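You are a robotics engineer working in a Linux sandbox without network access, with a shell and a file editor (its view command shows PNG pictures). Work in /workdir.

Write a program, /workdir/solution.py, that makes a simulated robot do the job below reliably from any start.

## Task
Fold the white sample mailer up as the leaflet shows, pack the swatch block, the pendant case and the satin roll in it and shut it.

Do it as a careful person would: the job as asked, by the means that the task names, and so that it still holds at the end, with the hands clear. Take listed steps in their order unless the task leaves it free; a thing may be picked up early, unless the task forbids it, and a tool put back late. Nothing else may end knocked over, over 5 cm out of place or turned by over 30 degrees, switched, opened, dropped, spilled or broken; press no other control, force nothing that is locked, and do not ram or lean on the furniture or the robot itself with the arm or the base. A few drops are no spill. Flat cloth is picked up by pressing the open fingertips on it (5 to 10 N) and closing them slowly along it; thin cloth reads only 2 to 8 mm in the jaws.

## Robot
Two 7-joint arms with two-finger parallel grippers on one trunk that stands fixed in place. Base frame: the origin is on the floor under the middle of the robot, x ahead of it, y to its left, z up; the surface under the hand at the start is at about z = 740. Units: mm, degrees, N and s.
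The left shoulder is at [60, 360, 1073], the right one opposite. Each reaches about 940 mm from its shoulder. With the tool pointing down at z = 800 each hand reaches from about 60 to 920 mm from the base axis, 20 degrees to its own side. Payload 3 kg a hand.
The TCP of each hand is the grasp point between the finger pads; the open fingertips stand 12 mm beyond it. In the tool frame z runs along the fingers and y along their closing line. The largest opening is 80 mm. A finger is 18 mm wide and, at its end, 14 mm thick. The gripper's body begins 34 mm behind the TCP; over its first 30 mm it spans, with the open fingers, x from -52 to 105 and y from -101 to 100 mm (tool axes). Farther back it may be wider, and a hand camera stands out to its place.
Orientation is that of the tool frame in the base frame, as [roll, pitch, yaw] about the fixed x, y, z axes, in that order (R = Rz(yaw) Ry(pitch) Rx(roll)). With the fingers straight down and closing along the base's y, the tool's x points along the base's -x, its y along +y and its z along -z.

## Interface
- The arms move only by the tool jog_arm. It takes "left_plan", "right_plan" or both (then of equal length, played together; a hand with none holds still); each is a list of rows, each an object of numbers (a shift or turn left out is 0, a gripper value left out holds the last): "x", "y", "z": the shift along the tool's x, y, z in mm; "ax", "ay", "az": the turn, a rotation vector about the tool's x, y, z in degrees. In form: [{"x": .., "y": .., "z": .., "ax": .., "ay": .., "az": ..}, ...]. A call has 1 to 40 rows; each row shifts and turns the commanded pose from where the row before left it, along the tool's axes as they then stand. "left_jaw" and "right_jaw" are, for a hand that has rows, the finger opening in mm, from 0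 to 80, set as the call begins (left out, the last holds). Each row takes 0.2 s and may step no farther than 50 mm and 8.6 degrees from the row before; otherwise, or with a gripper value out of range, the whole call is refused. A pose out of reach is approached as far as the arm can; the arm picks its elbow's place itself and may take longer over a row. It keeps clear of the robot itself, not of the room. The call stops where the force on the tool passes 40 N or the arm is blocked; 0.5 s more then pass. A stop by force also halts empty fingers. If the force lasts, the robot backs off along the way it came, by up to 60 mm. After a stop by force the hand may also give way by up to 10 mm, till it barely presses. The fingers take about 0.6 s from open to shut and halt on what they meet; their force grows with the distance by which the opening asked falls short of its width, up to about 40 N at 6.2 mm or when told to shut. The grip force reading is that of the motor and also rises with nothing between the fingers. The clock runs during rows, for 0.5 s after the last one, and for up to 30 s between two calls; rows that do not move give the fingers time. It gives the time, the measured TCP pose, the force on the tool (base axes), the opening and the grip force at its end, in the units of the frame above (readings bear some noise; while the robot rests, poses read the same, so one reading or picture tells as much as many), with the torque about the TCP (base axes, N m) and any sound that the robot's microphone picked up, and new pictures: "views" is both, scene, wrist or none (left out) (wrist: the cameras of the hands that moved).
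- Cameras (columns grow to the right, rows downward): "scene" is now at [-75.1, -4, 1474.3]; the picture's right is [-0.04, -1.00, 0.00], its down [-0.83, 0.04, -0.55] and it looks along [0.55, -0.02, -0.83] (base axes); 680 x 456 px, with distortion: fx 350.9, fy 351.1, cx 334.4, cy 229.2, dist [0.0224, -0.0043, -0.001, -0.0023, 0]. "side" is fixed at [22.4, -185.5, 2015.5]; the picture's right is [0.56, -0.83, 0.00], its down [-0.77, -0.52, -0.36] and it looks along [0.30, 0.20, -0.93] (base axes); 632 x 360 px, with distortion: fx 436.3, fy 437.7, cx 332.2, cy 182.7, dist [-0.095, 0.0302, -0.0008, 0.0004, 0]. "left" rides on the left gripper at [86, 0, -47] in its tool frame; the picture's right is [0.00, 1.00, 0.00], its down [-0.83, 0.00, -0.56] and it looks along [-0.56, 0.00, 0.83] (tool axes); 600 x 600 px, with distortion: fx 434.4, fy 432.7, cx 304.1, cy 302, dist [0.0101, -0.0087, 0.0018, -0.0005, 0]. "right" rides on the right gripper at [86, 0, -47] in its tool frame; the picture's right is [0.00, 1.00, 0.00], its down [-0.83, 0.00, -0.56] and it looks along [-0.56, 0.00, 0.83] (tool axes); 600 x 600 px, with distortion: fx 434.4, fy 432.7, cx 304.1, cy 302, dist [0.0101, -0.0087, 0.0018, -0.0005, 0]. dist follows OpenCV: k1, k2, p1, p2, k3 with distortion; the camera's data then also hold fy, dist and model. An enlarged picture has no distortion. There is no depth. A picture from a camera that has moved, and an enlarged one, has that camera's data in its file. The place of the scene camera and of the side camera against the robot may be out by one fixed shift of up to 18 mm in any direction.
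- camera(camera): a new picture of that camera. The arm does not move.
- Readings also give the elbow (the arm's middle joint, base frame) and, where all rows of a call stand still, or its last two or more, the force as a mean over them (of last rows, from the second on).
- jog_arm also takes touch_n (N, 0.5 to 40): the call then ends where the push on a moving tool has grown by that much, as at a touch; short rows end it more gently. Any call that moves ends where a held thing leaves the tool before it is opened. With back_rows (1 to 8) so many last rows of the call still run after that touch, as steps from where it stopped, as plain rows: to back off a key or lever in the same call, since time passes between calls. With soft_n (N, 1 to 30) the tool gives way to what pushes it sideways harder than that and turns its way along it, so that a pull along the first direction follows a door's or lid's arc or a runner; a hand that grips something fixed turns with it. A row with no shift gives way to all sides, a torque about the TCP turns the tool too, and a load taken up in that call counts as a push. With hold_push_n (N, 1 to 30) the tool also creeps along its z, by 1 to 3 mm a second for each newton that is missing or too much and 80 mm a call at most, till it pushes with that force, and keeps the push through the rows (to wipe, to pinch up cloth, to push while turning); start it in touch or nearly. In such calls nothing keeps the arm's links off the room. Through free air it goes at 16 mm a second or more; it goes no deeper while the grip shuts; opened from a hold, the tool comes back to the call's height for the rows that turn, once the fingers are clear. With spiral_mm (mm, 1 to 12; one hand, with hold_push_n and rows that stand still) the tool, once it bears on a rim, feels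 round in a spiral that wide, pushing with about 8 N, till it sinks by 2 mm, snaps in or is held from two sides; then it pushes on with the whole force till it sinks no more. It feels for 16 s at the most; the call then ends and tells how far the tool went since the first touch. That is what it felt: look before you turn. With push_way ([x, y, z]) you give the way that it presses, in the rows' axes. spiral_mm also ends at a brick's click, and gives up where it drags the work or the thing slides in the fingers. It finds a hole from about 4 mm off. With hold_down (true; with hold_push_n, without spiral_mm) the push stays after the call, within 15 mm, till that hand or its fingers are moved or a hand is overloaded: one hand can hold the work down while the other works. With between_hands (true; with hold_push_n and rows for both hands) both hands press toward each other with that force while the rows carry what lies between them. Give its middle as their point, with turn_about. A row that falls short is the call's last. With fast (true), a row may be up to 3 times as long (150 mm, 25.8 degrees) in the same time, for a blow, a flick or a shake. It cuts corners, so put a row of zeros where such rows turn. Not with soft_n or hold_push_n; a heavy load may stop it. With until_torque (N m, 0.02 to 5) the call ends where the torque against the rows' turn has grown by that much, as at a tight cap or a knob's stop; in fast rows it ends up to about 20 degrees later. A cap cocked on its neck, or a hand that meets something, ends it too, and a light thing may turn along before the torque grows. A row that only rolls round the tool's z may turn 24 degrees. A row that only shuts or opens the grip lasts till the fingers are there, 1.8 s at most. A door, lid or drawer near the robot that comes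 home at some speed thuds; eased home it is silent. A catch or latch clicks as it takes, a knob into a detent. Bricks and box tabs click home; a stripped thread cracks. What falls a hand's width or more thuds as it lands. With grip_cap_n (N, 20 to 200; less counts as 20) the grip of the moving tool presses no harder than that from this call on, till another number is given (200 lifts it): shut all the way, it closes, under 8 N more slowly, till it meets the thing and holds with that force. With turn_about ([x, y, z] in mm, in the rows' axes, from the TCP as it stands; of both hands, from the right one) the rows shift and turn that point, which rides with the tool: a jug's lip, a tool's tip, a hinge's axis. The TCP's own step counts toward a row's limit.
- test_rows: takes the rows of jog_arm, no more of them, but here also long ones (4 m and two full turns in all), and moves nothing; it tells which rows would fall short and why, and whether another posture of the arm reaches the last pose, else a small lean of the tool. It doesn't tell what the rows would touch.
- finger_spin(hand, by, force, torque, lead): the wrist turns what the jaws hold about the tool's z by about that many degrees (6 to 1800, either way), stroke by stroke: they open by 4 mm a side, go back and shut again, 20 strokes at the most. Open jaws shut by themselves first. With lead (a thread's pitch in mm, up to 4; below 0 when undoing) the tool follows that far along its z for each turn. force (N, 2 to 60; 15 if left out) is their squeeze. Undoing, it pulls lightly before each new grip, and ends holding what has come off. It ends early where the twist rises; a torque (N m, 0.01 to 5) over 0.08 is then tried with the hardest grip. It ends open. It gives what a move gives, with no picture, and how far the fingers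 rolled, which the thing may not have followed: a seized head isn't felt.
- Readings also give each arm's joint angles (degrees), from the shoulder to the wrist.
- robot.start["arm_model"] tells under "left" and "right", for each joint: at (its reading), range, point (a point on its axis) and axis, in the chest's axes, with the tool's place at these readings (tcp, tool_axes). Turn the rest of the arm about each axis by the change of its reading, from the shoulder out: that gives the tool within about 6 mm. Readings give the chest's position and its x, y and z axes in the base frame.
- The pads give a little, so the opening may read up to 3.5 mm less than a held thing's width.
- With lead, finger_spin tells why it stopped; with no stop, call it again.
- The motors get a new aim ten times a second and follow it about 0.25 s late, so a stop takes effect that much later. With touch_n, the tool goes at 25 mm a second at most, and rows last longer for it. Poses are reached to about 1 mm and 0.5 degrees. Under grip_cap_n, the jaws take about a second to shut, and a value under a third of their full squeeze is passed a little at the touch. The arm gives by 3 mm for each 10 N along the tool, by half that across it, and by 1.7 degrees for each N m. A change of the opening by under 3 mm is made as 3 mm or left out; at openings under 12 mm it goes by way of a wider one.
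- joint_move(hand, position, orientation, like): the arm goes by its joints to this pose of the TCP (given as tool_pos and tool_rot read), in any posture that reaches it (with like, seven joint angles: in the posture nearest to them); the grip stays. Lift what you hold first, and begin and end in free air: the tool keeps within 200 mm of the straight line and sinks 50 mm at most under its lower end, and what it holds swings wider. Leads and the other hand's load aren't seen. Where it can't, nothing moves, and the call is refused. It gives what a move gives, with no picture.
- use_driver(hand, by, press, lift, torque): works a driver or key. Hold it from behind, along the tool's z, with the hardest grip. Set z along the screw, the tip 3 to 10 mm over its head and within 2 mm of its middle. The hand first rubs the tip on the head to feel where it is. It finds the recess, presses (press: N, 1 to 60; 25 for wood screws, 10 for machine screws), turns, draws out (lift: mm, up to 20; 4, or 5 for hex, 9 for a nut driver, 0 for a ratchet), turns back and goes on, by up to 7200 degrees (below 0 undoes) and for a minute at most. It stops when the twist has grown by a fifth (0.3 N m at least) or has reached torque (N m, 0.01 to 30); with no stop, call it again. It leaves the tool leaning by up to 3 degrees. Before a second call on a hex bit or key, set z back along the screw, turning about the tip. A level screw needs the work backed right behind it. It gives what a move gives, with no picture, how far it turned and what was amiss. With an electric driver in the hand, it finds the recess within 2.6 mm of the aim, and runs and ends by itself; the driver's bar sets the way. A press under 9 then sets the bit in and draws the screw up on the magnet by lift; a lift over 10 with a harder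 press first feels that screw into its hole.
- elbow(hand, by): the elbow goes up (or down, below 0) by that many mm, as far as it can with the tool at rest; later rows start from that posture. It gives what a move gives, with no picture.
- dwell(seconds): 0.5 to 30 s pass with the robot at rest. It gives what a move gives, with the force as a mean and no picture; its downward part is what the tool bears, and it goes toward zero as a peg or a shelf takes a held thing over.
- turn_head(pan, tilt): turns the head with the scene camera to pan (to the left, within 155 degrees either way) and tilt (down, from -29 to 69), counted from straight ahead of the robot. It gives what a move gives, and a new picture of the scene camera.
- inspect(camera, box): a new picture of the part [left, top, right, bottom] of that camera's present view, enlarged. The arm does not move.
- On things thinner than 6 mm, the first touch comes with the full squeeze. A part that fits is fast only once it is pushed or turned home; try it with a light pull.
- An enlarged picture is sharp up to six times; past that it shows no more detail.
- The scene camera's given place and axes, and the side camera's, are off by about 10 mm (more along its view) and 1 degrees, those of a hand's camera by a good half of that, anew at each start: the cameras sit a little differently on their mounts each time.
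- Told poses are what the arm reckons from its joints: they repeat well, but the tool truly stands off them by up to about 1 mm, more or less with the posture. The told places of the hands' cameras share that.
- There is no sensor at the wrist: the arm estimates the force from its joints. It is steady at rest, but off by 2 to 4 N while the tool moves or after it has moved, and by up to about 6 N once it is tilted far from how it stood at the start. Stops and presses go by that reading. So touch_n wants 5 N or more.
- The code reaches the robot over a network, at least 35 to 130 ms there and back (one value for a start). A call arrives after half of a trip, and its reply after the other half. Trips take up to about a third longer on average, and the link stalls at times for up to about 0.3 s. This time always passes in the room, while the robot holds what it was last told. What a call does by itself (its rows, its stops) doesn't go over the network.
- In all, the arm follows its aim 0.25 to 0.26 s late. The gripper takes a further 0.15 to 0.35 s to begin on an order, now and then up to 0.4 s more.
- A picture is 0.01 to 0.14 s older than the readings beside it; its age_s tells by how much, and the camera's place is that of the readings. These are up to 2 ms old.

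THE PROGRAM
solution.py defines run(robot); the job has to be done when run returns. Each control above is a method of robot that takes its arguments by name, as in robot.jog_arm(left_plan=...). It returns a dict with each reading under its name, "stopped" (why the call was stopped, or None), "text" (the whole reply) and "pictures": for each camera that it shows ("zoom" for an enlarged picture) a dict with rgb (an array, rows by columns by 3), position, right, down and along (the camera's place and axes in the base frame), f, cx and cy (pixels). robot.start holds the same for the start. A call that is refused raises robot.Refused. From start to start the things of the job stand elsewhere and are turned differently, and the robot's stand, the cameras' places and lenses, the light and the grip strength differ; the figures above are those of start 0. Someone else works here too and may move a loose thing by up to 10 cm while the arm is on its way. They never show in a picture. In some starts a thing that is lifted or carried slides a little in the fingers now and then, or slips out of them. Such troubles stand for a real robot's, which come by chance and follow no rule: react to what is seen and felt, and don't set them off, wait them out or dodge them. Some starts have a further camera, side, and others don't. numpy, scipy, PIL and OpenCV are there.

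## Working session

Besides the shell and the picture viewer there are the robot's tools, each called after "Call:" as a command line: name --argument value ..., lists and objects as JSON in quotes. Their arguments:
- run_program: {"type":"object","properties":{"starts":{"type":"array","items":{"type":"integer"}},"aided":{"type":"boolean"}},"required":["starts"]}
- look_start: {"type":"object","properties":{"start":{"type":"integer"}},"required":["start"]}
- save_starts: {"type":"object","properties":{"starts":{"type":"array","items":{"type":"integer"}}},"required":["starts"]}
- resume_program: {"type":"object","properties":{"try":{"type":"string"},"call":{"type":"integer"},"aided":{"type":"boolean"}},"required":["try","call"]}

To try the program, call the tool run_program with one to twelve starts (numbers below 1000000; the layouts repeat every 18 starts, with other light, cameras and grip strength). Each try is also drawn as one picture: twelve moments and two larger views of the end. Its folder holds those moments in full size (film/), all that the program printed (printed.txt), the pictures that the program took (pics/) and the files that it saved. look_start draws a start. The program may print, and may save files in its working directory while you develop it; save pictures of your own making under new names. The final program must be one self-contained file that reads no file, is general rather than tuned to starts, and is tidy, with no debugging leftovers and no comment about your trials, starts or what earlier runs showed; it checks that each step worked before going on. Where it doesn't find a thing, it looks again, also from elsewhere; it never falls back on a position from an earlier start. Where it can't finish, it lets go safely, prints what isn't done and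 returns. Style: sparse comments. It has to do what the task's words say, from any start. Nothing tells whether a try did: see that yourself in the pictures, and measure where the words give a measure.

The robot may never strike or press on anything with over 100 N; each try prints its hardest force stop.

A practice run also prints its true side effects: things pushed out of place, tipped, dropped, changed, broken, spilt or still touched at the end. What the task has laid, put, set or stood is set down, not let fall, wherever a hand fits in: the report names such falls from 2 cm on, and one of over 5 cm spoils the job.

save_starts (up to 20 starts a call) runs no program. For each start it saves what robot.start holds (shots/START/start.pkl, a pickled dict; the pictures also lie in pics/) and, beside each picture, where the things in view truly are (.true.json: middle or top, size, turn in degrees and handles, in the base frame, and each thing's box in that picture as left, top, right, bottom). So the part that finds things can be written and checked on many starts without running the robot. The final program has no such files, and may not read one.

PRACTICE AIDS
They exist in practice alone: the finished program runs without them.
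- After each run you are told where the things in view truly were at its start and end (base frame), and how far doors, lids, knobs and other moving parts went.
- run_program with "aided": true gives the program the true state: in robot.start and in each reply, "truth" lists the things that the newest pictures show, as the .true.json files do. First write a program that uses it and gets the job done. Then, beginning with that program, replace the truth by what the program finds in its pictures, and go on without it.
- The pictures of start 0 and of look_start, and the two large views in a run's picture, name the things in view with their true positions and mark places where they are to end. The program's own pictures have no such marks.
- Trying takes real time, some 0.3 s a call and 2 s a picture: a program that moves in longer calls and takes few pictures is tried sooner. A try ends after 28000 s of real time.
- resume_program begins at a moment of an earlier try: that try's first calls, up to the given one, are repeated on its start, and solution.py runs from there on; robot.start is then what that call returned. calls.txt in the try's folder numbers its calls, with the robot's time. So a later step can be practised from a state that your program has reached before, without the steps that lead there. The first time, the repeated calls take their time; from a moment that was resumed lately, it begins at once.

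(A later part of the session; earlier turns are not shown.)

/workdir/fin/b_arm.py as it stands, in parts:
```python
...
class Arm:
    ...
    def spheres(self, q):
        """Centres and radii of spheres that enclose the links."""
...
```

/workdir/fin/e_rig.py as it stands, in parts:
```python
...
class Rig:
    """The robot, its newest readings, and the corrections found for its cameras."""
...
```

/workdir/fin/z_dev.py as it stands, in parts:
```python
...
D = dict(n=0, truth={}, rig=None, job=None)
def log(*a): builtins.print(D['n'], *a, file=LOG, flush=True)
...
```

Call:
run_program --starts '[74,79,80,82,91,75,76,77]' --aided true

```text
start 74: the program ran to its end; ended at 989 s after 512 calls; force stops 0; side effects: none; picture: runs/155_start74/film.png
truly, at the start (base frame, mm): white sample mailer middle [439.0, 222.0, 741.0], turned -123.0 degrees; swatch block middle [436.0, -219.0, 758.0], turned -139.0 degrees; white sample mailer inside top [442.0, 220.0, 743.0], turned -123.0 degrees; pendant case middle [384.0, -152.0, 758.0], turned -146.0 degrees; satin roll middle [332.0, -85.0, 758.0], turned -142.0 degrees; mailing box lid middle [744.0, -187.0, 900.0], turned to 25.8 degrees (shut 0.0, open 125.0); white sample mailer left back ear middle [594.0, 285.0, 741.0], turned to 0.0 degrees (shut 90.0, open 0.0); white sample mailer back wall middle [521.0, 169.0, 741.0], turned to -0.0 degrees (shut 90.0, open 0.0); white sample mailer left lid wing middle [668.0, 214.0, 741.0], turned to 0.0 degrees (shut 90.0, open 0.0); white sample mailer left outer wall middle [511.0, 336.0, 741.0], turned to 0.0 degrees (shut 90.0, open 0.0); white sample mailer left wall top middle [528.0, 361.0, 741.0], turned to 0.0 degrees (shut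 90.0, open 0.0); white sample mailer lid middle [602.0, 117.0, 741.0], turned to 0.0 degrees (shut 90.0, open 0.0); mailing box middle [741.0, -187.0, 781.0], turned -83.0 degrees; white sample mailer left inner wall middle [543.0, 386.0, 741.0], turned to 0.0 degrees (shut 90.0, open 0.0); white sample mailer left front ear middle [431.0, 390.0, 741.0], turned to -0.0 degrees (shut 90.0, open 0.0); white sample mailer tuck flap middle [680.0, 67.0, 741.0], turned to 0.0 degrees (shut 90.0, open 0.0)
truly, at the end (base frame, mm): white sample mailer middle [463.0, 245.0, 741.0], turned -112.0 degrees; swatch block middle [481.0, 282.0, 752.0], turned 158.0 degrees; white sample mailer inside top [467.0, 243.0, 743.0], turned -112.0 degrees; pendant case middle [421.0, 216.0, 752.0], turned -113.0 degrees; satin roll middle [478.0, 193.0, 752.0], turned -135.0 degrees; white sample mailer left wall top middle [503.0, 342.0, 794.0], turned to 92.0 degrees (shut 90.0, open 0.0); white sample mailer left front ear middle [466.0, 357.0, 767.0], turned to 89.6 degrees (shut 90.0, open 0.0); white sample mailer left lid wing middle [497.0, 334.0, 775.0], turned to 93.8 degrees (shut 90.0, open 0.0); white sample mailer left outer wall middle [504.0, 345.0, 768.0], turned to 89.5 degrees (shut 90.0, open 0.0); white sample mailer left inner wall middle [501.0, 339.0, 768.0], turned to 87.3 degrees (shut 90.0, open 0.0); white sample mailer left back ear middle [539.0, 327.0, 766.0], turned to 89.6 degrees (shut 90.0, open 0.0)
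truly, parts that move: mailing box lid turns from 0 (shut) to 125 (open) degrees: 25.8 at the start, 25.8 to 26.5 on the way, 26.5 at the end; white sample mailer left back ear turns from 90 (shut) to 0 (open) degrees: 0 at the start, -0.9 to 171.3 on the way, 89.6 at the end; white sample mailer back wall turns from 90 (shut) to 0 (open) degrees: -0 at the start, -0 to 132.9 on the way, 90.8 at the end; white sample mailer left lid wing turns from 90 (shut) to 0 (open) degrees: 0 at the start, 0 to 172 on the way, 93.8 at the end; white sample mailer left outer wall turns from 90 (shut) to 0 (open) degrees: 0 at the start, 0 to 90.5 on the way, 89.5 at the end; white sample mailer left wall top turns from 90 (shut) to 0 (open) degrees: 0 at the start, 0 to 99.4 on the way, 92 at the end; white sample mailer lid turns from 90 (shut) to 0 (open) degrees: 0 at the start, -33.8 to 89.2 on the way, 89.2 at the end; white sample mailer left inner wall turns from 90 (shut) to 0 (open) degrees: 0 at the start, 0 to 108.6 on the way, 87.3 at the end
The mailer is folded, packed and shut.

start 79: the program ran to its end; ended at 947 s after 507 calls; force stops 0; side effects: none; picture: runs/155_start79/film.png
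truly, at the start (base frame, mm): white sample mailer middle [420.0, 278.0, 741.0], turned -95.0 degrees; swatch block middle [334.0, -51.0, 758.0], turned 41.0 degrees; white sample mailer inside top [424.0, 278.0, 743.0], turned -95.0 degrees; pendant case middle [387.0, -118.0, 758.0], turned 34.0 degrees; satin roll middle [440.0, -185.0, 758.0], turned 38.0 degrees; mailing box lid middle [762.0, -216.0, 900.0], turned to 25.8 degrees (shut 0.0, open 125.0); white sample mailer back wall middle [518.0, 270.0, 741.0], turned to -0.0 degrees (shut 90.0, open 0.0); white sample mailer left outer wall middle [431.0, 413.0, 741.0], turned to 0.0 degrees (shut 90.0, open 0.0); white sample mailer front wall middle [323.0, 286.0, 741.0], turned to 0.0 degrees (shut 90.0, open 0.0); white sample mailer left back ear middle [528.0, 407.0, 741.0], turned to 0.0 degrees (shut 90.0, open 0.0); white sample mailer left wall top middle [434.0, 442.0, 741.0], turned to 0.0 degrees (shut 90.0, open 0.0); white sample mailer right outer wall middle [409.0, 144.0, 741.0], turned to 0.0 degrees (shut 90.0, open 0.0); mailing box middle [763.0, -214.0, 781.0], turned 166.0 degrees; white sample mailer left front ear middle [335.0, 422.0, 741.0], turned to -0.0 degrees (shut 90.0, open 0.0); white sample mailer right back ear middle [505.0, 134.0, 741.0], turned to 0.0 degrees (shut 90.0, open 0.0); white sample mailer lid middle [614.0, 262.0, 741.0], turned to 0.0 degrees (shut 90.0, open 0.0)
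truly, at the end (base frame, mm): white sample mailer middle [465.0, 239.0, 741.0], turned -110.0 degrees; swatch block middle [480.0, 279.0, 752.0], turned -20.0 degrees; white sample mailer inside top [468.0, 238.0, 743.0], turned -110.0 degrees; satin roll middle [480.0, 188.0, 752.0], turned 37.0 degrees; white sample mailer left wall top middle [501.0, 338.0, 794.0], turned to 93.5 degrees (shut 90.0, open 0.0); white sample mailer left front ear middle [464.0, 352.0, 767.0], turned to 89.6 degrees (shut 90.0, open 0.0); white sample mailer left lid wing middle [496.0, 330.0, 775.0], turned to 93.0 degrees (shut 90.0, open 0.0); white sample mailer left outer wall middle [502.0, 341.0, 768.0], turned to 89.5 degrees (shut 90.0, open 0.0); white sample mailer left inner wall middle [500.0, 334.0, 768.0], turned to 85.7 degrees (shut 90.0, open 0.0); white sample mailer left back ear middle [538.0, 324.0, 766.0], turned to 89.6 degrees (shut 90.0, open 0.0)
truly, parts that move: mailing box lid turns from 0 (shut) to 125 (open) degrees: 25.8 at the start, 25.8 to 25.8 on the way, 25.8 at the end; white sample mailer back wall turns from 90 (shut) to 0 (open) degrees: -0 at the start, -0 to 132.7 on the way, 90.6 at the end; white sample mailer left outer wall turns from 90 (shut) to 0 (open) degrees: 0 at the start, 0 to 90.5 on the way, 89.5 at the end; white sample mailer front wall turns from 90 (shut) to 0 (open) degrees: 0 at the start, 0 to 134.9 on the way, 89.7 at the end; white sample mailer left back ear turns from 90 (shut) to 0 (open) degrees: 0 at the start, -0.9 to 170.9 on the way, 89.6 at the end; white sample mailer left wall top turns from 90 (shut) to 0 (open) degrees: 0 at the start, 0 to 99.5 on the way, 93.5 at the end; white sample mailer right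 outer wall turns from 90 (shut) to 0 (open) degrees: 0 at the start, -0.1 to 90.6 on the way, 89.5 at the end; white sample mailer left front ear turns from 90 (shut) to 0 (open) degrees: -0 at the start, -0.9 to 167.6 on the way, 89.6 at the end
Backing out: stopped in row 7 (right hand): the held thing left the tool; the commanded pose is now the measured one
The mailer is folded, packed and shut.

start 80: the program ran to its end; ended at 939 s after 497 calls; force stops 0; side effects: none; picture: runs/155_start80/film.png
truly, at the start (base frame, mm): white sample mailer middle [387.0, 131.0, 741.0], turned -116.0 degrees; swatch block middle [483.0, -194.0, 758.0], turned -78.0 degrees; white sample mailer inside top [390.0, 129.0, 743.0], turned -116.0 degrees; pendant case middle [399.0, -208.0, 758.0], turned -85.0 degrees; satin roll middle [315.0, -221.0, 758.0], turned -81.0 degrees; white sample mailer left lid wing middle [615.0, 150.0, 741.0], turned to 0.0 degrees (shut 90.0, open 0.0); white sample mailer left back ear middle [533.0, 212.0, 741.0], turned to 0.0 degrees (shut 90.0, open 0.0); leaflet middle [823.0, 173.0, 873.0], turned -78.0 degrees; white sample mailer lid middle [562.0, 47.0, 741.0], turned to 0.0 degrees (shut 90.0, open 0.0); white sample mailer back wall middle [475.0, 88.0, 741.0], turned to -0.0 degrees (shut 90.0, open 0.0); white sample mailer left outer wall middle [445.0, 253.0, 741.0], turned to 0.0 degrees (shut 90.0, open 0.0); white sample mailer left wall top middle [458.0, 279.0, 741.0], turned to 0.0 degrees (shut 90.0, open 0.0); white sample mailer left inner wall middle [471.0, 306.0, 741.0], turned to 0.0 degrees (shut 90.0, open 0.0); white sample mailer tuck flap middle [646.0, 7.0, 741.0], turned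 to 0.0 degrees (shut 90.0, open 0.0); sample board middle [399.0, -208.0, 744.0], turned -81.0 degrees; white sample mailer right lid wing middle [514.0, -60.0, 741.0], turned to 0.0 degrees (shut 90.0, open 0.0)
truly, at the end (base frame, mm): white sample mailer middle [466.0, 232.0, 741.0], turned -105.0 degrees; swatch block middle [480.0, 273.0, 752.0], turned -15.0 degrees; white sample mailer inside top [470.0, 231.0, 743.0], turned -105.0 degrees; pendant case middle [429.0, 199.0, 752.0], turned -105.0 degrees; satin roll middle [487.0, 183.0, 752.0], turned -21.0 degrees; white sample mailer left wall top middle [494.0, 334.0, 794.0], turned to 93.2 degrees (shut 90.0, open 0.0); white sample mailer left front ear middle [456.0, 344.0, 767.0], turned to 89.6 degrees (shut 90.0, open 0.0); orange t-shirt middle [521.0, 818.0, 776.0], its own corners (two of the hem, then the upper outer ends) [[525.0, 739.0, 745.0], [517.0, 811.0, 745.0], [619.0, 867.0, 745.0], [444.0, 763.0, 745.0]], the middle of its top edge [543.0, 902.0, 749.0], 20% lying open; white sample mailer left outer wall middle [495.0, 337.0, 768.0], turned to 89.5 degrees (shut 90.0, open 0.0); white sample mailer left lid wing middle [489.0, 325.0, 775.0], turned to 93.7 degrees (shut 90.0, open 0.0); white sample mailer left inner wall middle [493.0, 330.0, 768.0], turned to 86.0 degrees (shut 90.0, open 0.0); garment tub middle [530.0, 815.0, 782.0], turned 0.0 degrees; white sample mailer left back ear middle [532.0, 324.0, 766.0], turned to 89.6 degrees (shut 90.0, open 0.0)
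truly, parts that move: white sample mailer left lid wing turns from 90 (shut) to 0 (open) degrees: 0 at the start, 0 to 172 on the way, 93.7 at the end; white sample mailer left back ear turns from 90 (shut) to 0 (open) degrees: 0 at the start, -1 to 171.8 on the way, 89.6 at the end; white sample mailer lid turns from 90 (shut) to 0 (open) degrees: 0 at the start, -33.3 to 89.3 on the way, 89.3 at the end; white sample mailer back wall turns from 90 (shut) to 0 (open) degrees: -0 at the start, -0 to 133 on the way, 90.7 at the end; white sample mailer left outer wall turns from 90 (shut) to 0 (open) degrees: 0 at the start, 0 to 90.5 on the way, 89.5 at the end; white sample mailer left wall top turns from 90 (shut) to 0 (open) degrees: 0 at the start, 0 to 99.6 on the way, 93.2 at the end; white sample mailer left inner wall turns from 90 (shut) to 0 (open) degrees: 0 at the start, 0 to 108.9 on the way, 86 at the end; white sample mailer tuck flap turns from 90 (shut) to 0 (open) degrees: 0 at the start, -1.2 to 112.3 on the way, 90.3 at the end
Backing out: the pendant case is not between the fingers
The mailer is folded, packed and shut.

start 82: the program ran to its end; ended at 898 s after 481 calls; force stops 1, the hardest at 40 N; side effects: none; picture: runs/155_start82/film.png
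truly, at the start (base frame, mm): white sample mailer middle [397.0, 76.0, 741.0], turned -79.0 degrees; swatch block middle [347.0, -269.0, 758.0], turned 23.0 degrees; white sample mailer inside top [401.0, 77.0, 743.0], turned -79.0 degrees; pendant case middle [377.0, -348.0, 758.0], turned 16.0 degrees; satin roll middle [407.0, -428.0, 758.0], turned 20.0 degrees; mailing box lid middle [718.0, -389.0, 900.0], turned to 25.8 degrees (shut 0.0, open 125.0); sample board middle [377.0, -348.0, 744.0], turned 20.0 degrees; white sample mailer back wall middle [493.0, 94.0, 741.0], turned to -0.0 degrees (shut 90.0, open 0.0); white sample mailer front wall middle [301.0, 58.0, 741.0], turned to 0.0 degrees (shut 90.0, open 0.0); white sample mailer right outer wall middle [422.0, -57.0, 741.0], turned to 0.0 degrees (shut 90.0, open 0.0); mailing box middle [721.0, -389.0, 781.0], turned 100.0 degrees; white sample mailer right wall top middle [427.0, -86.0, 741.0], turned to 0.0 degrees (shut 90.0, open 0.0); white sample mailer right back ear middle [517.0, -40.0, 741.0], turned to 0.0 degrees (shut 90.0, open 0.0); white sample mailer left outer wall middle [372.0, 209.0, 741.0], turned to 0.0 degrees (shut 90.0, open 0.0); white sample mailer right front ear middle [327.0, -77.0, 741.0], turned to -0.0 degrees (shut 90.0, open 0.0); white sample mailer right inner wall middle [433.0, -115.0, 741.0], turned to 0.0 degrees (shut 90.0, open 0.0)
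truly, at the end (base frame, mm): white sample mailer middle [464.0, 243.0, 741.0], turned -90.0 degrees; swatch block middle [465.0, 287.0, 752.0], turned -1.0 degrees; pendant case middle [435.0, 203.0, 752.0], turned -91.0 degrees; satin roll middle [494.0, 202.0, 752.0], turned -40.0 degrees; white sample mailer left wall top middle [464.0, 348.0, 794.0], turned to 93.3 degrees (shut 90.0, open 0.0); orange t-shirt middle [520.0, 768.0, 776.0], its own corners (two of the hem, then the upper outer ends) [[525.0, 689.0, 745.0], [517.0, 761.0, 745.0], [619.0, 818.0, 745.0], [444.0, 713.0, 745.0]], the middle of its top edge [543.0, 852.0, 749.0], 20% lying open; white sample mailer left front ear middle [424.0, 348.0, 767.0], turned to 89.6 degrees (shut 90.0, open 0.0); white sample mailer left outer wall middle [464.0, 351.0, 768.0], turned to 89.5 degrees (shut 90.0, open 0.0); white sample mailer left lid wing middle [462.0, 339.0, 775.0], turned to 92.6 degrees (shut 90.0, open 0.0); garment tub middle [530.0, 765.0, 782.0], turned 0.0 degrees; white sample mailer left inner wall middle [464.0, 344.0, 768.0], turned to 85.9 degrees (shut 90.0, open 0.0); white sample mailer left back ear middle [503.0, 348.0, 766.0], turned to 89.6 degrees (shut 90.0, open 0.0); sample board middle [377.0, -348.0, 744.0], turned 20.0 degrees; mailing box lid middle [718.0, -389.0, 900.0], turned to 25.8 degrees (shut 0.0, open 125.0)
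truly, parts that move: mailing box lid turns from 0 (shut) to 125 (open) degrees: 25.8 at the start, 25.8 to 25.8 on the way, 25.8 at the end; white sample mailer back wall turns from 90 (shut) to 0 (open) degrees: -0 at the start, -0 to 130.4 on the way, 90.7 at the end; white sample mailer front wall turns from 90 (shut) to 0 (open) degrees: 0 at the start, 0 to 135.4 on the way, 89.7 at the end; white sample mailer right outer wall turns from 90 (shut) to 0 (open) degrees: 0 at the start, -0.1 to 90.5 on the way, 89.5 at the end; white sample mailer right wall top turns from 90 (shut) to 0 (open) degrees: 0 at the start, 0 to 98.7 on the way, 92 at the end; white sample mailer right back ear turns from 90 (shut) to 0 (open) degrees: 0 at the start, -1.3 to 171.9 on the way, 89.6 at the end; white sample mailer left outer wall turns from 90 (shut) to 0 (open) degrees: 0 at the start, 0 to 90.5 on the way, 89.5 at the end; white sample mailer right front ear turns from 90 (shut) to 0 (open) degrees: -0 at the start, -1.3 to 169.3 on the way, 89.6 at the end
The mailer is folded, packed and shut.

start 91: the program ran to its end; ended at 911 s after 481 calls; force stops 0; side effects: none; picture: runs/155_start91/film.png
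truly, at the start (base frame, mm): white sample mailer middle [381.0, 94.0, 741.0], turned -75.0 degrees; swatch block middle [283.0, -300.0, 758.0], turned 128.0 degrees; white sample mailer inside top [385.0, 95.0, 743.0], turned -75.0 degrees; pendant case middle [353.0, -251.0, 758.0], turned 121.0 degrees; satin roll middle [422.0, -202.0, 758.0], turned 125.0 degrees; white sample mailer back wall middle [476.0, 119.0, 741.0], turned to -0.0 degrees (shut 90.0, open 0.0); white sample mailer right back ear middle [510.0, -14.0, 741.0], turned to 0.0 degrees (shut 90.0, open 0.0); white sample mailer lid middle [569.0, 144.0, 741.0], turned to 0.0 degrees (shut 90.0, open 0.0); white sample mailer right outer wall middle [416.0, -37.0, 741.0], turned to 0.0 degrees (shut 90.0, open 0.0); white sample mailer right lid wing middle [602.0, 32.0, 741.0], turned to 0.0 degrees (shut 90.0, open 0.0); white sample mailer right wall top middle [423.0, -66.0, 741.0], turned to 0.0 degrees (shut 90.0, open 0.0); white sample mailer right inner wall middle [431.0, -94.0, 741.0], turned to 0.0 degrees (shut 90.0, open 0.0); mailing box lid middle [688.0, -374.0, 900.0], turned to 25.6 degrees (shut 0.0, open 125.0); sample board middle [353.0, -251.0, 744.0], turned 125.0 degrees; white sample mailer left back ear middle [439.0, 251.0, 741.0], turned to 0.0 degrees (shut 90.0, open 0.0); white sample mailer front wall middle [286.0, 68.0, 741.0], turned to 0.0 degrees (shut 90.0, open 0.0)
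truly, at the end (base frame, mm): white sample mailer middle [463.0, 244.0, 741.0], turned -91.0 degrees; swatch block middle [467.0, 289.0, 752.0], turned 178.0 degrees; white sample mailer inside top [467.0, 244.0, 743.0], turned -91.0 degrees; pendant case middle [432.0, 204.0, 752.0], turned 87.0 degrees; satin roll middle [492.0, 203.0, 752.0], turned 124.0 degrees; white sample mailer left wall top middle [465.0, 349.0, 794.0], turned to 91.6 degrees (shut 90.0, open 0.0); white sample mailer left front ear middle [425.0, 349.0, 767.0], turned to 89.6 degrees (shut 90.0, open 0.0); white sample mailer left outer wall middle [465.0, 352.0, 768.0], turned to 89.5 degrees (shut 90.0, open 0.0); white sample mailer left lid wing middle [462.0, 340.0, 775.0], turned to 92.5 degrees (shut 90.0, open 0.0); white sample mailer left inner wall middle [464.0, 345.0, 768.0], turned to 87.6 degrees (shut 90.0, open 0.0); mailing box lid middle [688.0, -374.0, 900.0], turned to 25.6 degrees (shut 0.0, open 125.0); white sample mailer left back ear middle [504.0, 348.0, 766.0], turned to 89.6 degrees (shut 90.0, open 0.0)
truly, parts that move: white sample mailer back wall turns from 90 (shut) to 0 (open) degrees: -0 at the start, -0 to 132.6 on the way, 90.9 at the end; white sample mailer right back ear turns from 90 (shut) to 0 (open) degrees: 0 at the start, -0.9 to 171.3 on the way, 89.6 at the end; white sample mailer lid turns from 90 (shut) to 0 (open) degrees: 0 at the start, -35.2 to 89 on the way, 89 at the end; white sample mailer right outer wall turns from 90 (shut) to 0 (open) degrees: 0 at the start, -0.1 to 90.5 on the way, 89.5 at the end; white sample mailer right lid wing turns from 90 (shut) to 0 (open) degrees: 0 at the start, -0.1 to 172 on the way, 92.4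 at the end; white sample mailer right wall top turns from 90 (shut) to 0 (open) degrees: 0 at the start, 0 to 99.2 on the way, 92 at the end; white sample mailer right inner wall turns from 90 (shut) to 0 (open) degrees: 0 at the start, 0 to 108.4 on the way, 87.2 at the end; mailing box lid turns from 0 (shut) to 125 (open) degrees: 25.6 at the start, 25.6 to 25.6 on the way, 25.6 at the end
The mailer is folded, packed and shut.

start 75: the program ran to its end; ended at 983 s after 518 calls; force stops 0; side effects: none; picture: runs/155_start75/film.png
truly, at the start (base frame, mm): white sample mailer middle [355.0, 95.0, 741.0], turned -101.0 degrees; swatch block middle [497.0, -161.0, 758.0], turned 12.0 degrees; white sample mailer inside top [359.0, 95.0, 743.0], turned -101.0 degrees; pendant case middle [510.0, -245.0, 758.0], turned 5.0 degrees; satin roll middle [523.0, -329.0, 758.0], turned 9.0 degrees; leaflet middle [875.0, 258.0, 873.0], turned -75.0 degrees; white sample mailer left lid wing middle [571.0, 172.0, 741.0], turned to 0.0 degrees (shut 90.0, open 0.0); white sample mailer tuck flap middle [637.0, 40.0, 741.0], turned to 0.0 degrees (shut 90.0, open 0.0); white sample mailer lid middle [546.0, 58.0, 741.0], turned to 0.0 degrees (shut 90.0, open 0.0); sample board middle [510.0, -245.0, 744.0], turned 9.0 degrees; white sample mailer left back ear middle [477.0, 211.0, 741.0], turned to 0.0 degrees (shut 90.0, open 0.0); mailing box lid middle [797.0, -336.0, 900.0], turned to 25.8 degrees (shut 0.0, open 125.0); white sample mailer back wall middle [452.0, 77.0, 741.0], turned to -0.0 degrees (shut 90.0, open 0.0); white sample mailer right lid wing middle [527.0, -57.0, 741.0], turned to 0.0 degrees (shut 90.0, open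 0.0); white sample mailer left outer wall middle [381.0, 228.0, 741.0], turned to 0.0 degrees (shut 90.0, open 0.0); white sample mailer left wall top middle [387.0, 257.0, 741.0], turned to 0.0 degrees (shut 90.0, open 0.0)
truly, at the end (base frame, mm): white sample mailer middle [463.0, 201.0, 741.0], turned -106.0 degrees; swatch block middle [475.0, 242.0, 752.0], turned -16.0 degrees; white sample mailer inside top [466.0, 200.0, 743.0], turned -106.0 degrees; pendant case middle [424.0, 168.0, 752.0], turned -16.0 degrees; satin roll middle [482.0, 151.0, 752.0], turned 9.0 degrees; white sample mailer left wall top middle [491.0, 302.0, 794.0], turned to 92.8 degrees (shut 90.0, open 0.0); white sample mailer left front ear middle [453.0, 313.0, 767.0], turned to 89.6 degrees (shut 90.0, open 0.0); white sample mailer left outer wall middle [492.0, 305.0, 768.0], turned to 89.5 degrees (shut 90.0, open 0.0); white sample mailer left lid wing middle [486.0, 293.0, 775.0], turned to 95.1 degrees (shut 90.0, open 0.0); white sample mailer left inner wall middle [490.0, 298.0, 768.0], turned to 86.4 degrees (shut 90.0, open 0.0)
truly, parts that move: white sample mailer left lid wing turns from 90 (shut) to 0 (open) degrees: 0 at the start, -0.6 to 172 on the way, 95.1 at the end; white sample mailer tuck flap turns from 90 (shut) to 0 (open) degrees: 0 at the start, -1.3 to 111.9 on the way, 90.2 at the end; white sample mailer lid turns from 90 (shut) to 0 (open) degrees: 0 at the start, -35 to 89.3 on the way, 89.3 at the end; white sample mailer left back ear turns from 90 (shut) to 0 (open) degrees: 0 at the start, -1.1 to 169.9 on the way, 89.6 at the end; mailing box lid turns from 0 (shut) to 125 (open) degrees: 25.8 at the start, 25.8 to 25.8 on the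 way, 25.8 at the end; white sample mailer back wall turns from 90 (shut) to 0 (open) degrees: -0 at the start, -0 to 132.8 on the way, 90.8 at the end; white sample mailer right lid wing turns from 90 (shut) to 0 (open) degrees: 0 at the start, 0 to 172 on the way, 95 at the end; white sample mailer left outer wall turns from 90 (shut) to 0 (open) degrees: 0 at the start, 0 to 90.5 on the way, 89.5 at the end
Backing out: stopped in row 5 (right hand): the held thing left the tool; the commanded pose is now the measured one
Backing out: the satin roll is not between the fingers
The mailer is folded, packed and shut.

start 76: the program ran to its end; ended at 947 s after 484 calls; force stops 1, the hardest at 40 N; side effects: none; picture: runs/155_start76/film.png
truly, at the start (base frame, mm): white sample mailer middle [510.0, 164.0, 741.0], turned -108.0 degrees; swatch block middle [497.0, -192.0, 758.0], turned 135.0 degrees; white sample mailer inside top [514.0, 162.0, 743.0], turned -108.0 degrees; pendant case middle [559.0, -135.0, 758.0], turned 128.0 degrees; satin roll middle [622.0, -78.0, 758.0], turned 132.0 degrees; white sample mailer left wall top middle [560.0, 321.0, 741.0], turned to 0.0 degrees (shut 90.0, open 0.0); white sample mailer left inner wall middle [569.0, 349.0, 741.0], turned to 0.0 degrees (shut 90.0, open 0.0); white sample mailer left outer wall middle [551.0, 292.0, 741.0], turned to 0.0 degrees (shut 90.0, open 0.0); white sample mailer left back ear middle [644.0, 265.0, 741.0], turned to 0.0 degrees (shut 90.0, open 0.0); white sample mailer left front ear middle [459.0, 323.0, 741.0], turned to -0.0 degrees (shut 90.0, open 0.0); white sample mailer back wall middle [604.0, 134.0, 741.0], turned to -0.0 degrees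 (shut 90.0, open 0.0); white sample mailer left lid wing middle [734.0, 215.0, 741.0], turned to 0.0 degrees (shut 90.0, open 0.0); sample board middle [559.0, -135.0, 744.0], turned 132.0 degrees; white sample mailer front wall middle [417.0, 193.0, 741.0], turned to 0.0 degrees (shut 90.0, open 0.0); mailing box lid middle [945.0, -183.0, 900.0], turned to 25.8 degrees (shut 0.0, open 125.0); white sample mailer lid middle [696.0, 105.0, 741.0], turned to 0.0 degrees (shut 90.0, open 0.0)
truly, at the end (base frame, mm): white sample mailer middle [500.0, 201.0, 741.0], turned -90.0 degrees; swatch block middle [501.0, 246.0, 752.0], turned 180.0 degrees; white sample mailer inside top [504.0, 201.0, 743.0], turned -90.0 degrees; pendant case middle [471.0, 161.0, 752.0], turned 89.0 degrees; satin roll middle [531.0, 160.0, 752.0], turned 132.0 degrees; white sample mailer left wall top middle [501.0, 307.0, 794.0], turned to 93.0 degrees (shut 90.0, open 0.0); white sample mailer left front ear middle [461.0, 307.0, 767.0], turned to 89.6 degrees (shut 90.0, open 0.0); white sample mailer left outer wall middle [501.0, 310.0, 768.0], turned to 89.5 degrees (shut 90.0, open 0.0); white sample mailer left lid wing middle [498.0, 297.0, 775.0], turned to 92.9 degrees (shut 90.0, open 0.0); white sample mailer left inner wall middle [501.0, 303.0, 768.0], turned to 86.2 degrees (shut 90.0, open 0.0)
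truly, parts that move: white sample mailer left wall top turns from 90 (shut) to 0 (open) degrees: 0 at the start, 0 to 99.5 on the way, 93 at the end; white sample mailer left inner wall turns from 90 (shut) to 0 (open) degrees: 0 at the start, 0 to 108.4 on the way, 86.2 at the end; white sample mailer left outer wall turns from 90 (shut) to 0 (open) degrees: 0 at the start, 0 to 90.5 on the way, 89.5 at the end; white sample mailer left back ear turns from 90 (shut) to 0 (open) degrees: 0 at the start, -0.9 to 170.1 on the way, 89.6 at the end; white sample mailer left front ear turns from 90 (shut) to 0 (open) degrees: -0 at the start, -1 to 167.8 on the way, 89.6 at the end; white sample mailer back wall turns from 90 (shut) to 0 (open) degrees: -0 at the start, -0.1 to 133.4 on the way, 90.7 at the end; white sample mailer left lid wing turns from 90 (shut) to 0 (open) degrees: 0 at the start, -1 to 172 on the way, 92.9 at the end; white sample mailer front wall turns from 90 (shut) to 0 (open) degrees: 0 at the start, 0 to 135 on the way, 89.7 at the end
The mailer is folded, packed and shut.

start 77: the program ran to its end; ended at 905 s after 481 calls; force stops 0; side effects: none; picture: runs/155_start77/film.png
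truly, at the start (base frame, mm): white sample mailer middle [424.0, 171.0, 741.0], turned -112.0 degrees; swatch block middle [413.0, -383.0, 758.0], turned -161.0 degrees; white sample mailer inside top [428.0, 169.0, 743.0], turned -112.0 degrees; pendant case middle [389.0, -302.0, 758.0], turned -168.0 degrees; satin roll middle [365.0, -220.0, 758.0], turned -164.0 degrees; mailing box lid middle [782.0, -315.0, 900.0], turned to 25.6 degrees (shut 0.0, open 125.0); white sample mailer back wall middle [515.0, 133.0, 741.0], turned to -0.0 degrees (shut 90.0, open 0.0); white sample mailer lid middle [604.0, 97.0, 741.0], turned to 0.0 degrees (shut 90.0, open 0.0); mailing box middle [785.0, -315.0, 781.0], turned 89.0 degrees; white sample mailer left lid wing middle [651.0, 203.0, 741.0], turned to 0.0 degrees (shut 90.0, open 0.0); white sample mailer left back ear middle [566.0, 260.0, 741.0], turned to 0.0 degrees (shut 90.0, open 0.0); white sample mailer right lid wing middle [563.0, -12.0, 741.0], turned to 0.0 degrees (shut 90.0, open 0.0); white sample mailer right back ear middle [462.0, 7.0, 741.0], turned to 0.0 degrees (shut 90.0, open 0.0); sample board middle [389.0, -302.0, 744.0], turned -164.0 degrees; white sample mailer tuck flap middle [690.0, 61.0, 741.0], turned to 0.0 degrees (shut 90.0, open 0.0); white sample mailer left outer wall middle [476.0, 295.0, 741.0], turned to 0.0 degrees (shut 90.0, open 0.0)
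truly, at the end (base frame, mm): white sample mailer middle [465.0, 199.0, 741.0], turned -106.0 degrees; swatch block middle [479.0, 241.0, 752.0], turned 164.0 degrees; pendant case middle [426.0, 167.0, 752.0], turned -106.0 degrees; satin roll middle [483.0, 150.0, 752.0], turned -104.0 degrees; white sample mailer left wall top middle [493.0, 301.0, 794.0], turned to 93.7 degrees (shut 90.0, open 0.0); white sample mailer left front ear middle [455.0, 311.0, 767.0], turned to 89.6 degrees (shut 90.0, open 0.0); orange t-shirt middle [571.0, 818.0, 776.0], its own corners (two of the hem, then the upper outer ends) [[575.0, 739.0, 745.0], [567.0, 811.0, 745.0], [669.0, 867.0, 745.0], [494.0, 763.0, 745.0]], the middle of its top edge [593.0, 902.0, 749.0], 20% lying open; white sample mailer left outer wall middle [494.0, 304.0, 768.0], turned to 89.5 degrees (shut 90.0, open 0.0); white sample mailer left lid wing middle [489.0, 293.0, 775.0], turned to 92.6 degrees (shut 90.0, open 0.0)
truly, parts that move: mailing box lid turns from 0 (shut) to 125 (open) degrees: 25.6 at the start, 25.6 to 25.6 on the way, 25.6 at the end; white sample mailer back wall turns from 90 (shut) to 0 (open) degrees: -0 at the start, -0 to 133.8 on the way, 90.7 at the end; white sample mailer lid turns from 90 (shut) to 0 (open) degrees: 0 at the start, -30.1 to 89.3 on the way, 89.3 at the end; white sample mailer left lid wing turns from 90 (shut) to 0 (open) degrees: 0 at the start, -0.2 to 172 on the way, 92.6 at the end; white sample mailer left back ear turns from 90 (shut) to 0 (open) degrees: 0 at the start, -0.8 to 171.2 on the way, 89.6 at the end; white sample mailer right lid wing turns from 90 (shut) to 0 (open) degrees: 0 at the start, 0 to 172 on the way, 92.6 at the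 end; white sample mailer right back ear turns from 90 (shut) to 0 (open) degrees: 0 at the start, -0.8 to 171 on the way, 89.6 at the end; white sample mailer tuck flap turns from 90 (shut) to 0 (open) degrees: 0 at the start, -1.4 to 113.9 on the way, 90.3 at the end
The mailer is folded, packed and shut.
```

```bash
cd /workdir/fin; ./sm 155
```

```text
155_start74 minq 0.67 lastq [0.67] 511 END lid=89 tuck=90 Lw=94 Rw=93 Li=87 Ri=90 [-41, 3, 12] [43, -28, 12] [43, 33, 12]
     101 fold_back left: LEANT ['the left forearm leant on something, up to 5 N']
     325 pack swatch: BUMP mailing box lid since 11 [1. 0. 2.] 25.8 26.5
     509 shut_lid left: FIT q0.67 err[3.8, 0.6, 0.0] []
155_start75 minq 0.69 lastq [0.69] 517 END lid=89 tuck=90 Lw=95 Rw=95 Li=86 Ri=87 [-43, 0, 12] [42, -28, 12] [43, 32, 12]
     95 fold_back left: LEANT ['the left forearm leant on something, up to 11 N']
     97 fold_back left: LEANT ['the right forearm leant on something, up to 5 N']
     98 fold_back left: LEANT ['the right forearm leant on something, up to 5 N']
     367 pick: STOP row 5 (right hand): the held thing left the tool; the commanded pose is now the
     367 pick: PRINT Backing out: row 5 (right hand): the held thing left the tool; the commanded pose is now
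     385 pick: PRINT Backing out: the satin roll is not between the fingers
155_start76 minq 0.66 lastq [0.66] 483 END lid=89 tuck=90 Lw=93 Rw=93 Li=86 Ri=87 [-45, 1, 12] [40, -29, 12] [41, 31, 12]
     40 fold_front left: STOP row 2 (left hand): F at 40 N (the readings
     98 fold_back left: LEANT ['the left forearm leant on something, up to 9 N']
155_start77 minq 0.68 lastq [0.68] 480 END lid=89 tuck=90 Lw=93 Rw=93 Li=86 Ri=87 [-44, 2, 12] [42, -29, 12] [42, 31, 12]
     96 fold_back left: LEANT ['the left forearm leant on something, up to 10 N']
155_start79 minq 0.67 lastq [0.73] 506 END lid=89 tuck=90 Lw=93 Rw=94 Li=86 Ri=87 [-43, 0, 12] [42, -30, 12] [43, 32, 12]
     95 fold_back left: LEANT ['the left forearm leant on something, up to 6 N']
     105 fold_back left: FIT q0.88 err[0.1, 3.4, 0.2] []
     320 pick: STOP row 7 (right hand): the held thing left the tool; the commanded pose is now the
     320 pick: PRINT Backing out: row 7 (right hand): the held thing left the tool; the commanded pose is now
     343 pick: BUMP sample board since 342 [0. 4. 0.] None None
155_start80 minq 0.68 lastq [0.68] 496 END lid=89 tuck=90 Lw=94 Rw=93 Li=86 Ri=87 [-43, 3, 12] [41, -27, 12] [42, 33, 12]
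     95 fold_back left: LEANT ['the left forearm leant on something, up to 11 N']
     340 pick: PRINT Backing out: the pendant case is not between the fingers
155_start82 minq 0.63 lastq [0.63] 480 END lid=89 tuck=90 Lw=93 Rw=95 Li=86 Ri=87 [-44, 1, 12] [40, -29, 12] [41, 30, 12]
     94 fold_back left: LEANT ['the left forearm leant on something, up to 10 N']
     276 seat_side left: STOP row 1 (left hand): F at 40 N (the readings
155_start91 minq 0.67 lastq [0.71] 480 END lid=89 tuck=91 Lw=92 Rw=92 Li=88 Ri=87 [-45, 3, 12] [41, -30, 12] [40, 30, 12]
     95 fold_back left: LEANT ['the right forearm leant on something, up to 22 N']
     96 fold_back left: LEANT ['the right forearm leant on something, up to 8 N']
     97 fold_back left: LEANT ['the right forearm leant on something, up to 4 N']
```

```bash
cd /workdir/fin; cat > x5.py <<'E'
from PIL import Image
_c2 = Rig.call
SHOTS = []
def call2(self, name, **k):
    r = _c2(self, name, **k)
    if name == 'jog_arm' and 'left_plan' in k and D['n'] >= 90 and len(SHOTS) < 16:
        for c in ('scene', 'right'):
            p = self.robot.camera(camera=c); SHOTS.append(Image.fromarray(np.uint8(p['pictures'][c]['rgb'])).resize((500, 340)))
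            T = {t['name']: t for t in p.get('truth') or []}
            if c == 'scene':
                S = [h.arm.spheres(np.radians(self.now[h.name + '_joint angles'])) for h in self.hands]
                gap = (np.linalg.norm(S[0][0][:, None] - S[1][0], axis=2) - S[0][1][:, None] - S[1][1]).min()
                log('AT', [(n[20:], t.get('now')) for n, t in T.items() if n[20:] in ('lid', 'tuck flap', 'back wall')], 'arms apart', round(gap))
        sheet = Image.new('RGB', (2000, 1360))
        for i, s in enumerate(SHOTS): sheet.paste(s, (i % 4 * 500, i // 4 * 340))
        sheet.save('sheet.png')
    return r
Rig.call = call2
E
./mk run=155_start91 at=raise_back first=raise_back last=raise_back extra=x5.py
```

```text
resume 155_start91 52
```

Call:
resume_program --try "155_start91" --call 52 --aided true

```text
start 91: the program ran to its end; ended at 212 s after 71 calls; force stops 0; side effects: none; picture: runs/156_start91/film.png
truly, at the start (base frame, mm): white sample mailer middle [381.0, 94.0, 741.0], turned -75.0 degrees; swatch block middle [283.0, -300.0, 758.0], turned 128.0 degrees; white sample mailer inside top [385.0, 95.0, 743.0], turned -75.0 degrees; pendant case middle [353.0, -251.0, 758.0], turned 121.0 degrees; satin roll middle [422.0, -202.0, 758.0], turned 125.0 degrees; white sample mailer back wall middle [476.0, 119.0, 741.0], turned to -0.0 degrees (shut 90.0, open 0.0); white sample mailer right back ear middle [510.0, -14.0, 741.0], turned to 0.0 degrees (shut 90.0, open 0.0); white sample mailer lid middle [569.0, 144.0, 741.0], turned to 0.0 degrees (shut 90.0, open 0.0); white sample mailer right outer wall middle [416.0, -37.0, 741.0], turned to 0.0 degrees (shut 90.0, open 0.0); white sample mailer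 right lid wing middle [602.0, 32.0, 741.0], turned to 0.0 degrees (shut 90.0, open 0.0); white sample mailer right wall top middle [423.0, -66.0, 741.0], turned to 0.0 degrees (shut 90.0, open 0.0); white sample mailer right inner wall middle [431.0, -94.0, 741.0], turned to 0.0 degrees (shut 90.0, open 0.0); mailing box lid middle [688.0, -374.0, 900.0], turned to 25.6 degrees (shut 0.0, open 125.0); sample board middle [353.0, -251.0, 744.0], turned 125.0 degrees; white sample mailer left back ear middle [439.0, 251.0, 741.0], turned to 0.0 degrees (shut 90.0, open 0.0); white sample mailer front wall middle [286.0, 68.0, 741.0], turned to 0.0 degrees (shut 90.0, open 0.0)
truly, at the end (base frame, mm): white sample mailer middle [461.0, 101.0, 741.0], turned -15.0 degrees; swatch block middle [283.0, -300.0, 758.0], turned 128.0 degrees; white sample mailer inside top [462.0, 104.0, 743.0], turned -15.0 degrees; pendant case middle [353.0, -251.0, 758.0], turned 121.0 degrees; satin roll middle [422.0, -202.0, 758.0], turned 125.0 degrees; white sample mailer tuck flap middle [500.0, 244.0, 943.0], turned to -0.1 degrees (shut 90.0, open 0.0); white sample mailer left lid wing middle [379.0, 244.0, 859.0], turned to 0.1 degrees (shut 90.0, open 0.0); mailing box lid middle [688.0, -374.0, 900.0], turned to 25.6 degrees (shut 0.0, open 125.0)
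truly, parts that move: white sample mailer back wall turns from 90 (shut) to 0 (open) degrees: -0 at the start, -0.1 to 132.2 on the way, 69 at the end; white sample mailer right back ear turns from 90 (shut) to 0 (open) degrees: 0 at the start, -1 to 0.3 on the way, -1 at the end; white sample mailer lid turns from 90 (shut) to 0 (open) degrees: 0 at the start, -7.3 to 23.4 on the way, 0 at the end; white sample mailer right outer wall turns from 90 (shut) to 0 (open) degrees: 0 at the start, 0 to 0.4 on the way, 0 at the end; white sample mailer right lid wing turns from 90 (shut) to 0 (open) degrees: 0 at the start, 0 to 0.3 on the way, 0.3 at the end; white sample mailer right wall top turns from 90 (shut) to 0 (open) degrees: 0 at the start, 0 to 0 on the way, -0 at the end; white sample mailer right inner wall turns from 90 (shut) to 0 (open) degrees: 0 at the start, 0 to 0 on the way, -0 at the end; mailing box lid turns from 0 (shut) to 125 (open) degrees: 25.6 at the start, 25.6 to 25.6 on the way, 25.6 at the end
The mailer is folded, packed and shut.
```

```bash
cd /workdir/runs/156_start91; cut -c1-200 log.txt
```

```text
52 > raise_back
52 > carry 105 -15
66 FIT left q0.96 [460. 103.] -16 mv [-0. -1.] err [-1.3  1.1] -0.6 F 76/76
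67 > pin_for_back right
75 > fold_back left right
84 EDGE -0.7
90 AT [('tuck flap', 1.3), ('lid', 6.4), ('back wall', -0.0)] arms apart 234
91 AT [('tuck flap', 1.0), ('lid', 21.9), ('back wall', 12.9)] arms apart 283
92 AT [('tuck flap', 1.0), ('lid', 22.8), ('back wall', 53.7)] arms apart 257
93 AT [('lid', 15.4), ('back wall', 63.4), ('tuck flap', 1.0)] arms apart 198
94 AT [('back wall', 59.5), ('lid', 16.2), ('tuck flap', 1.0)] arms apart 140
95 LEANT ['the left forearm leant on something, up to 11 N']
95 AT [('back wall', 120.4), ('lid', -7.3)] arms apart 19
96 AT [('back wall', 132.2), ('lid', -5.5)] arms apart -2
97 LEANT ['the right forearm leant on something, up to 6 N']
97 AT [('lid', 3.5), ('back wall', 121.8), ('tuck flap', -0.4)] arms apart 200
105 FIT left q0.84 [461. 101.] -16 mv [ 2. -1.] err [-0.   0.2] -0.5 F 75/76 B 68/69 lid 2/0
106 PRINT The mailer is folded, packed and shut.
106 END lid=0 tuck=-0 Lw=0 Rw=0 Li=0 Ri=-0 [-68, -433, 18] [-13, -368, 18] [41, -303, 18]
```

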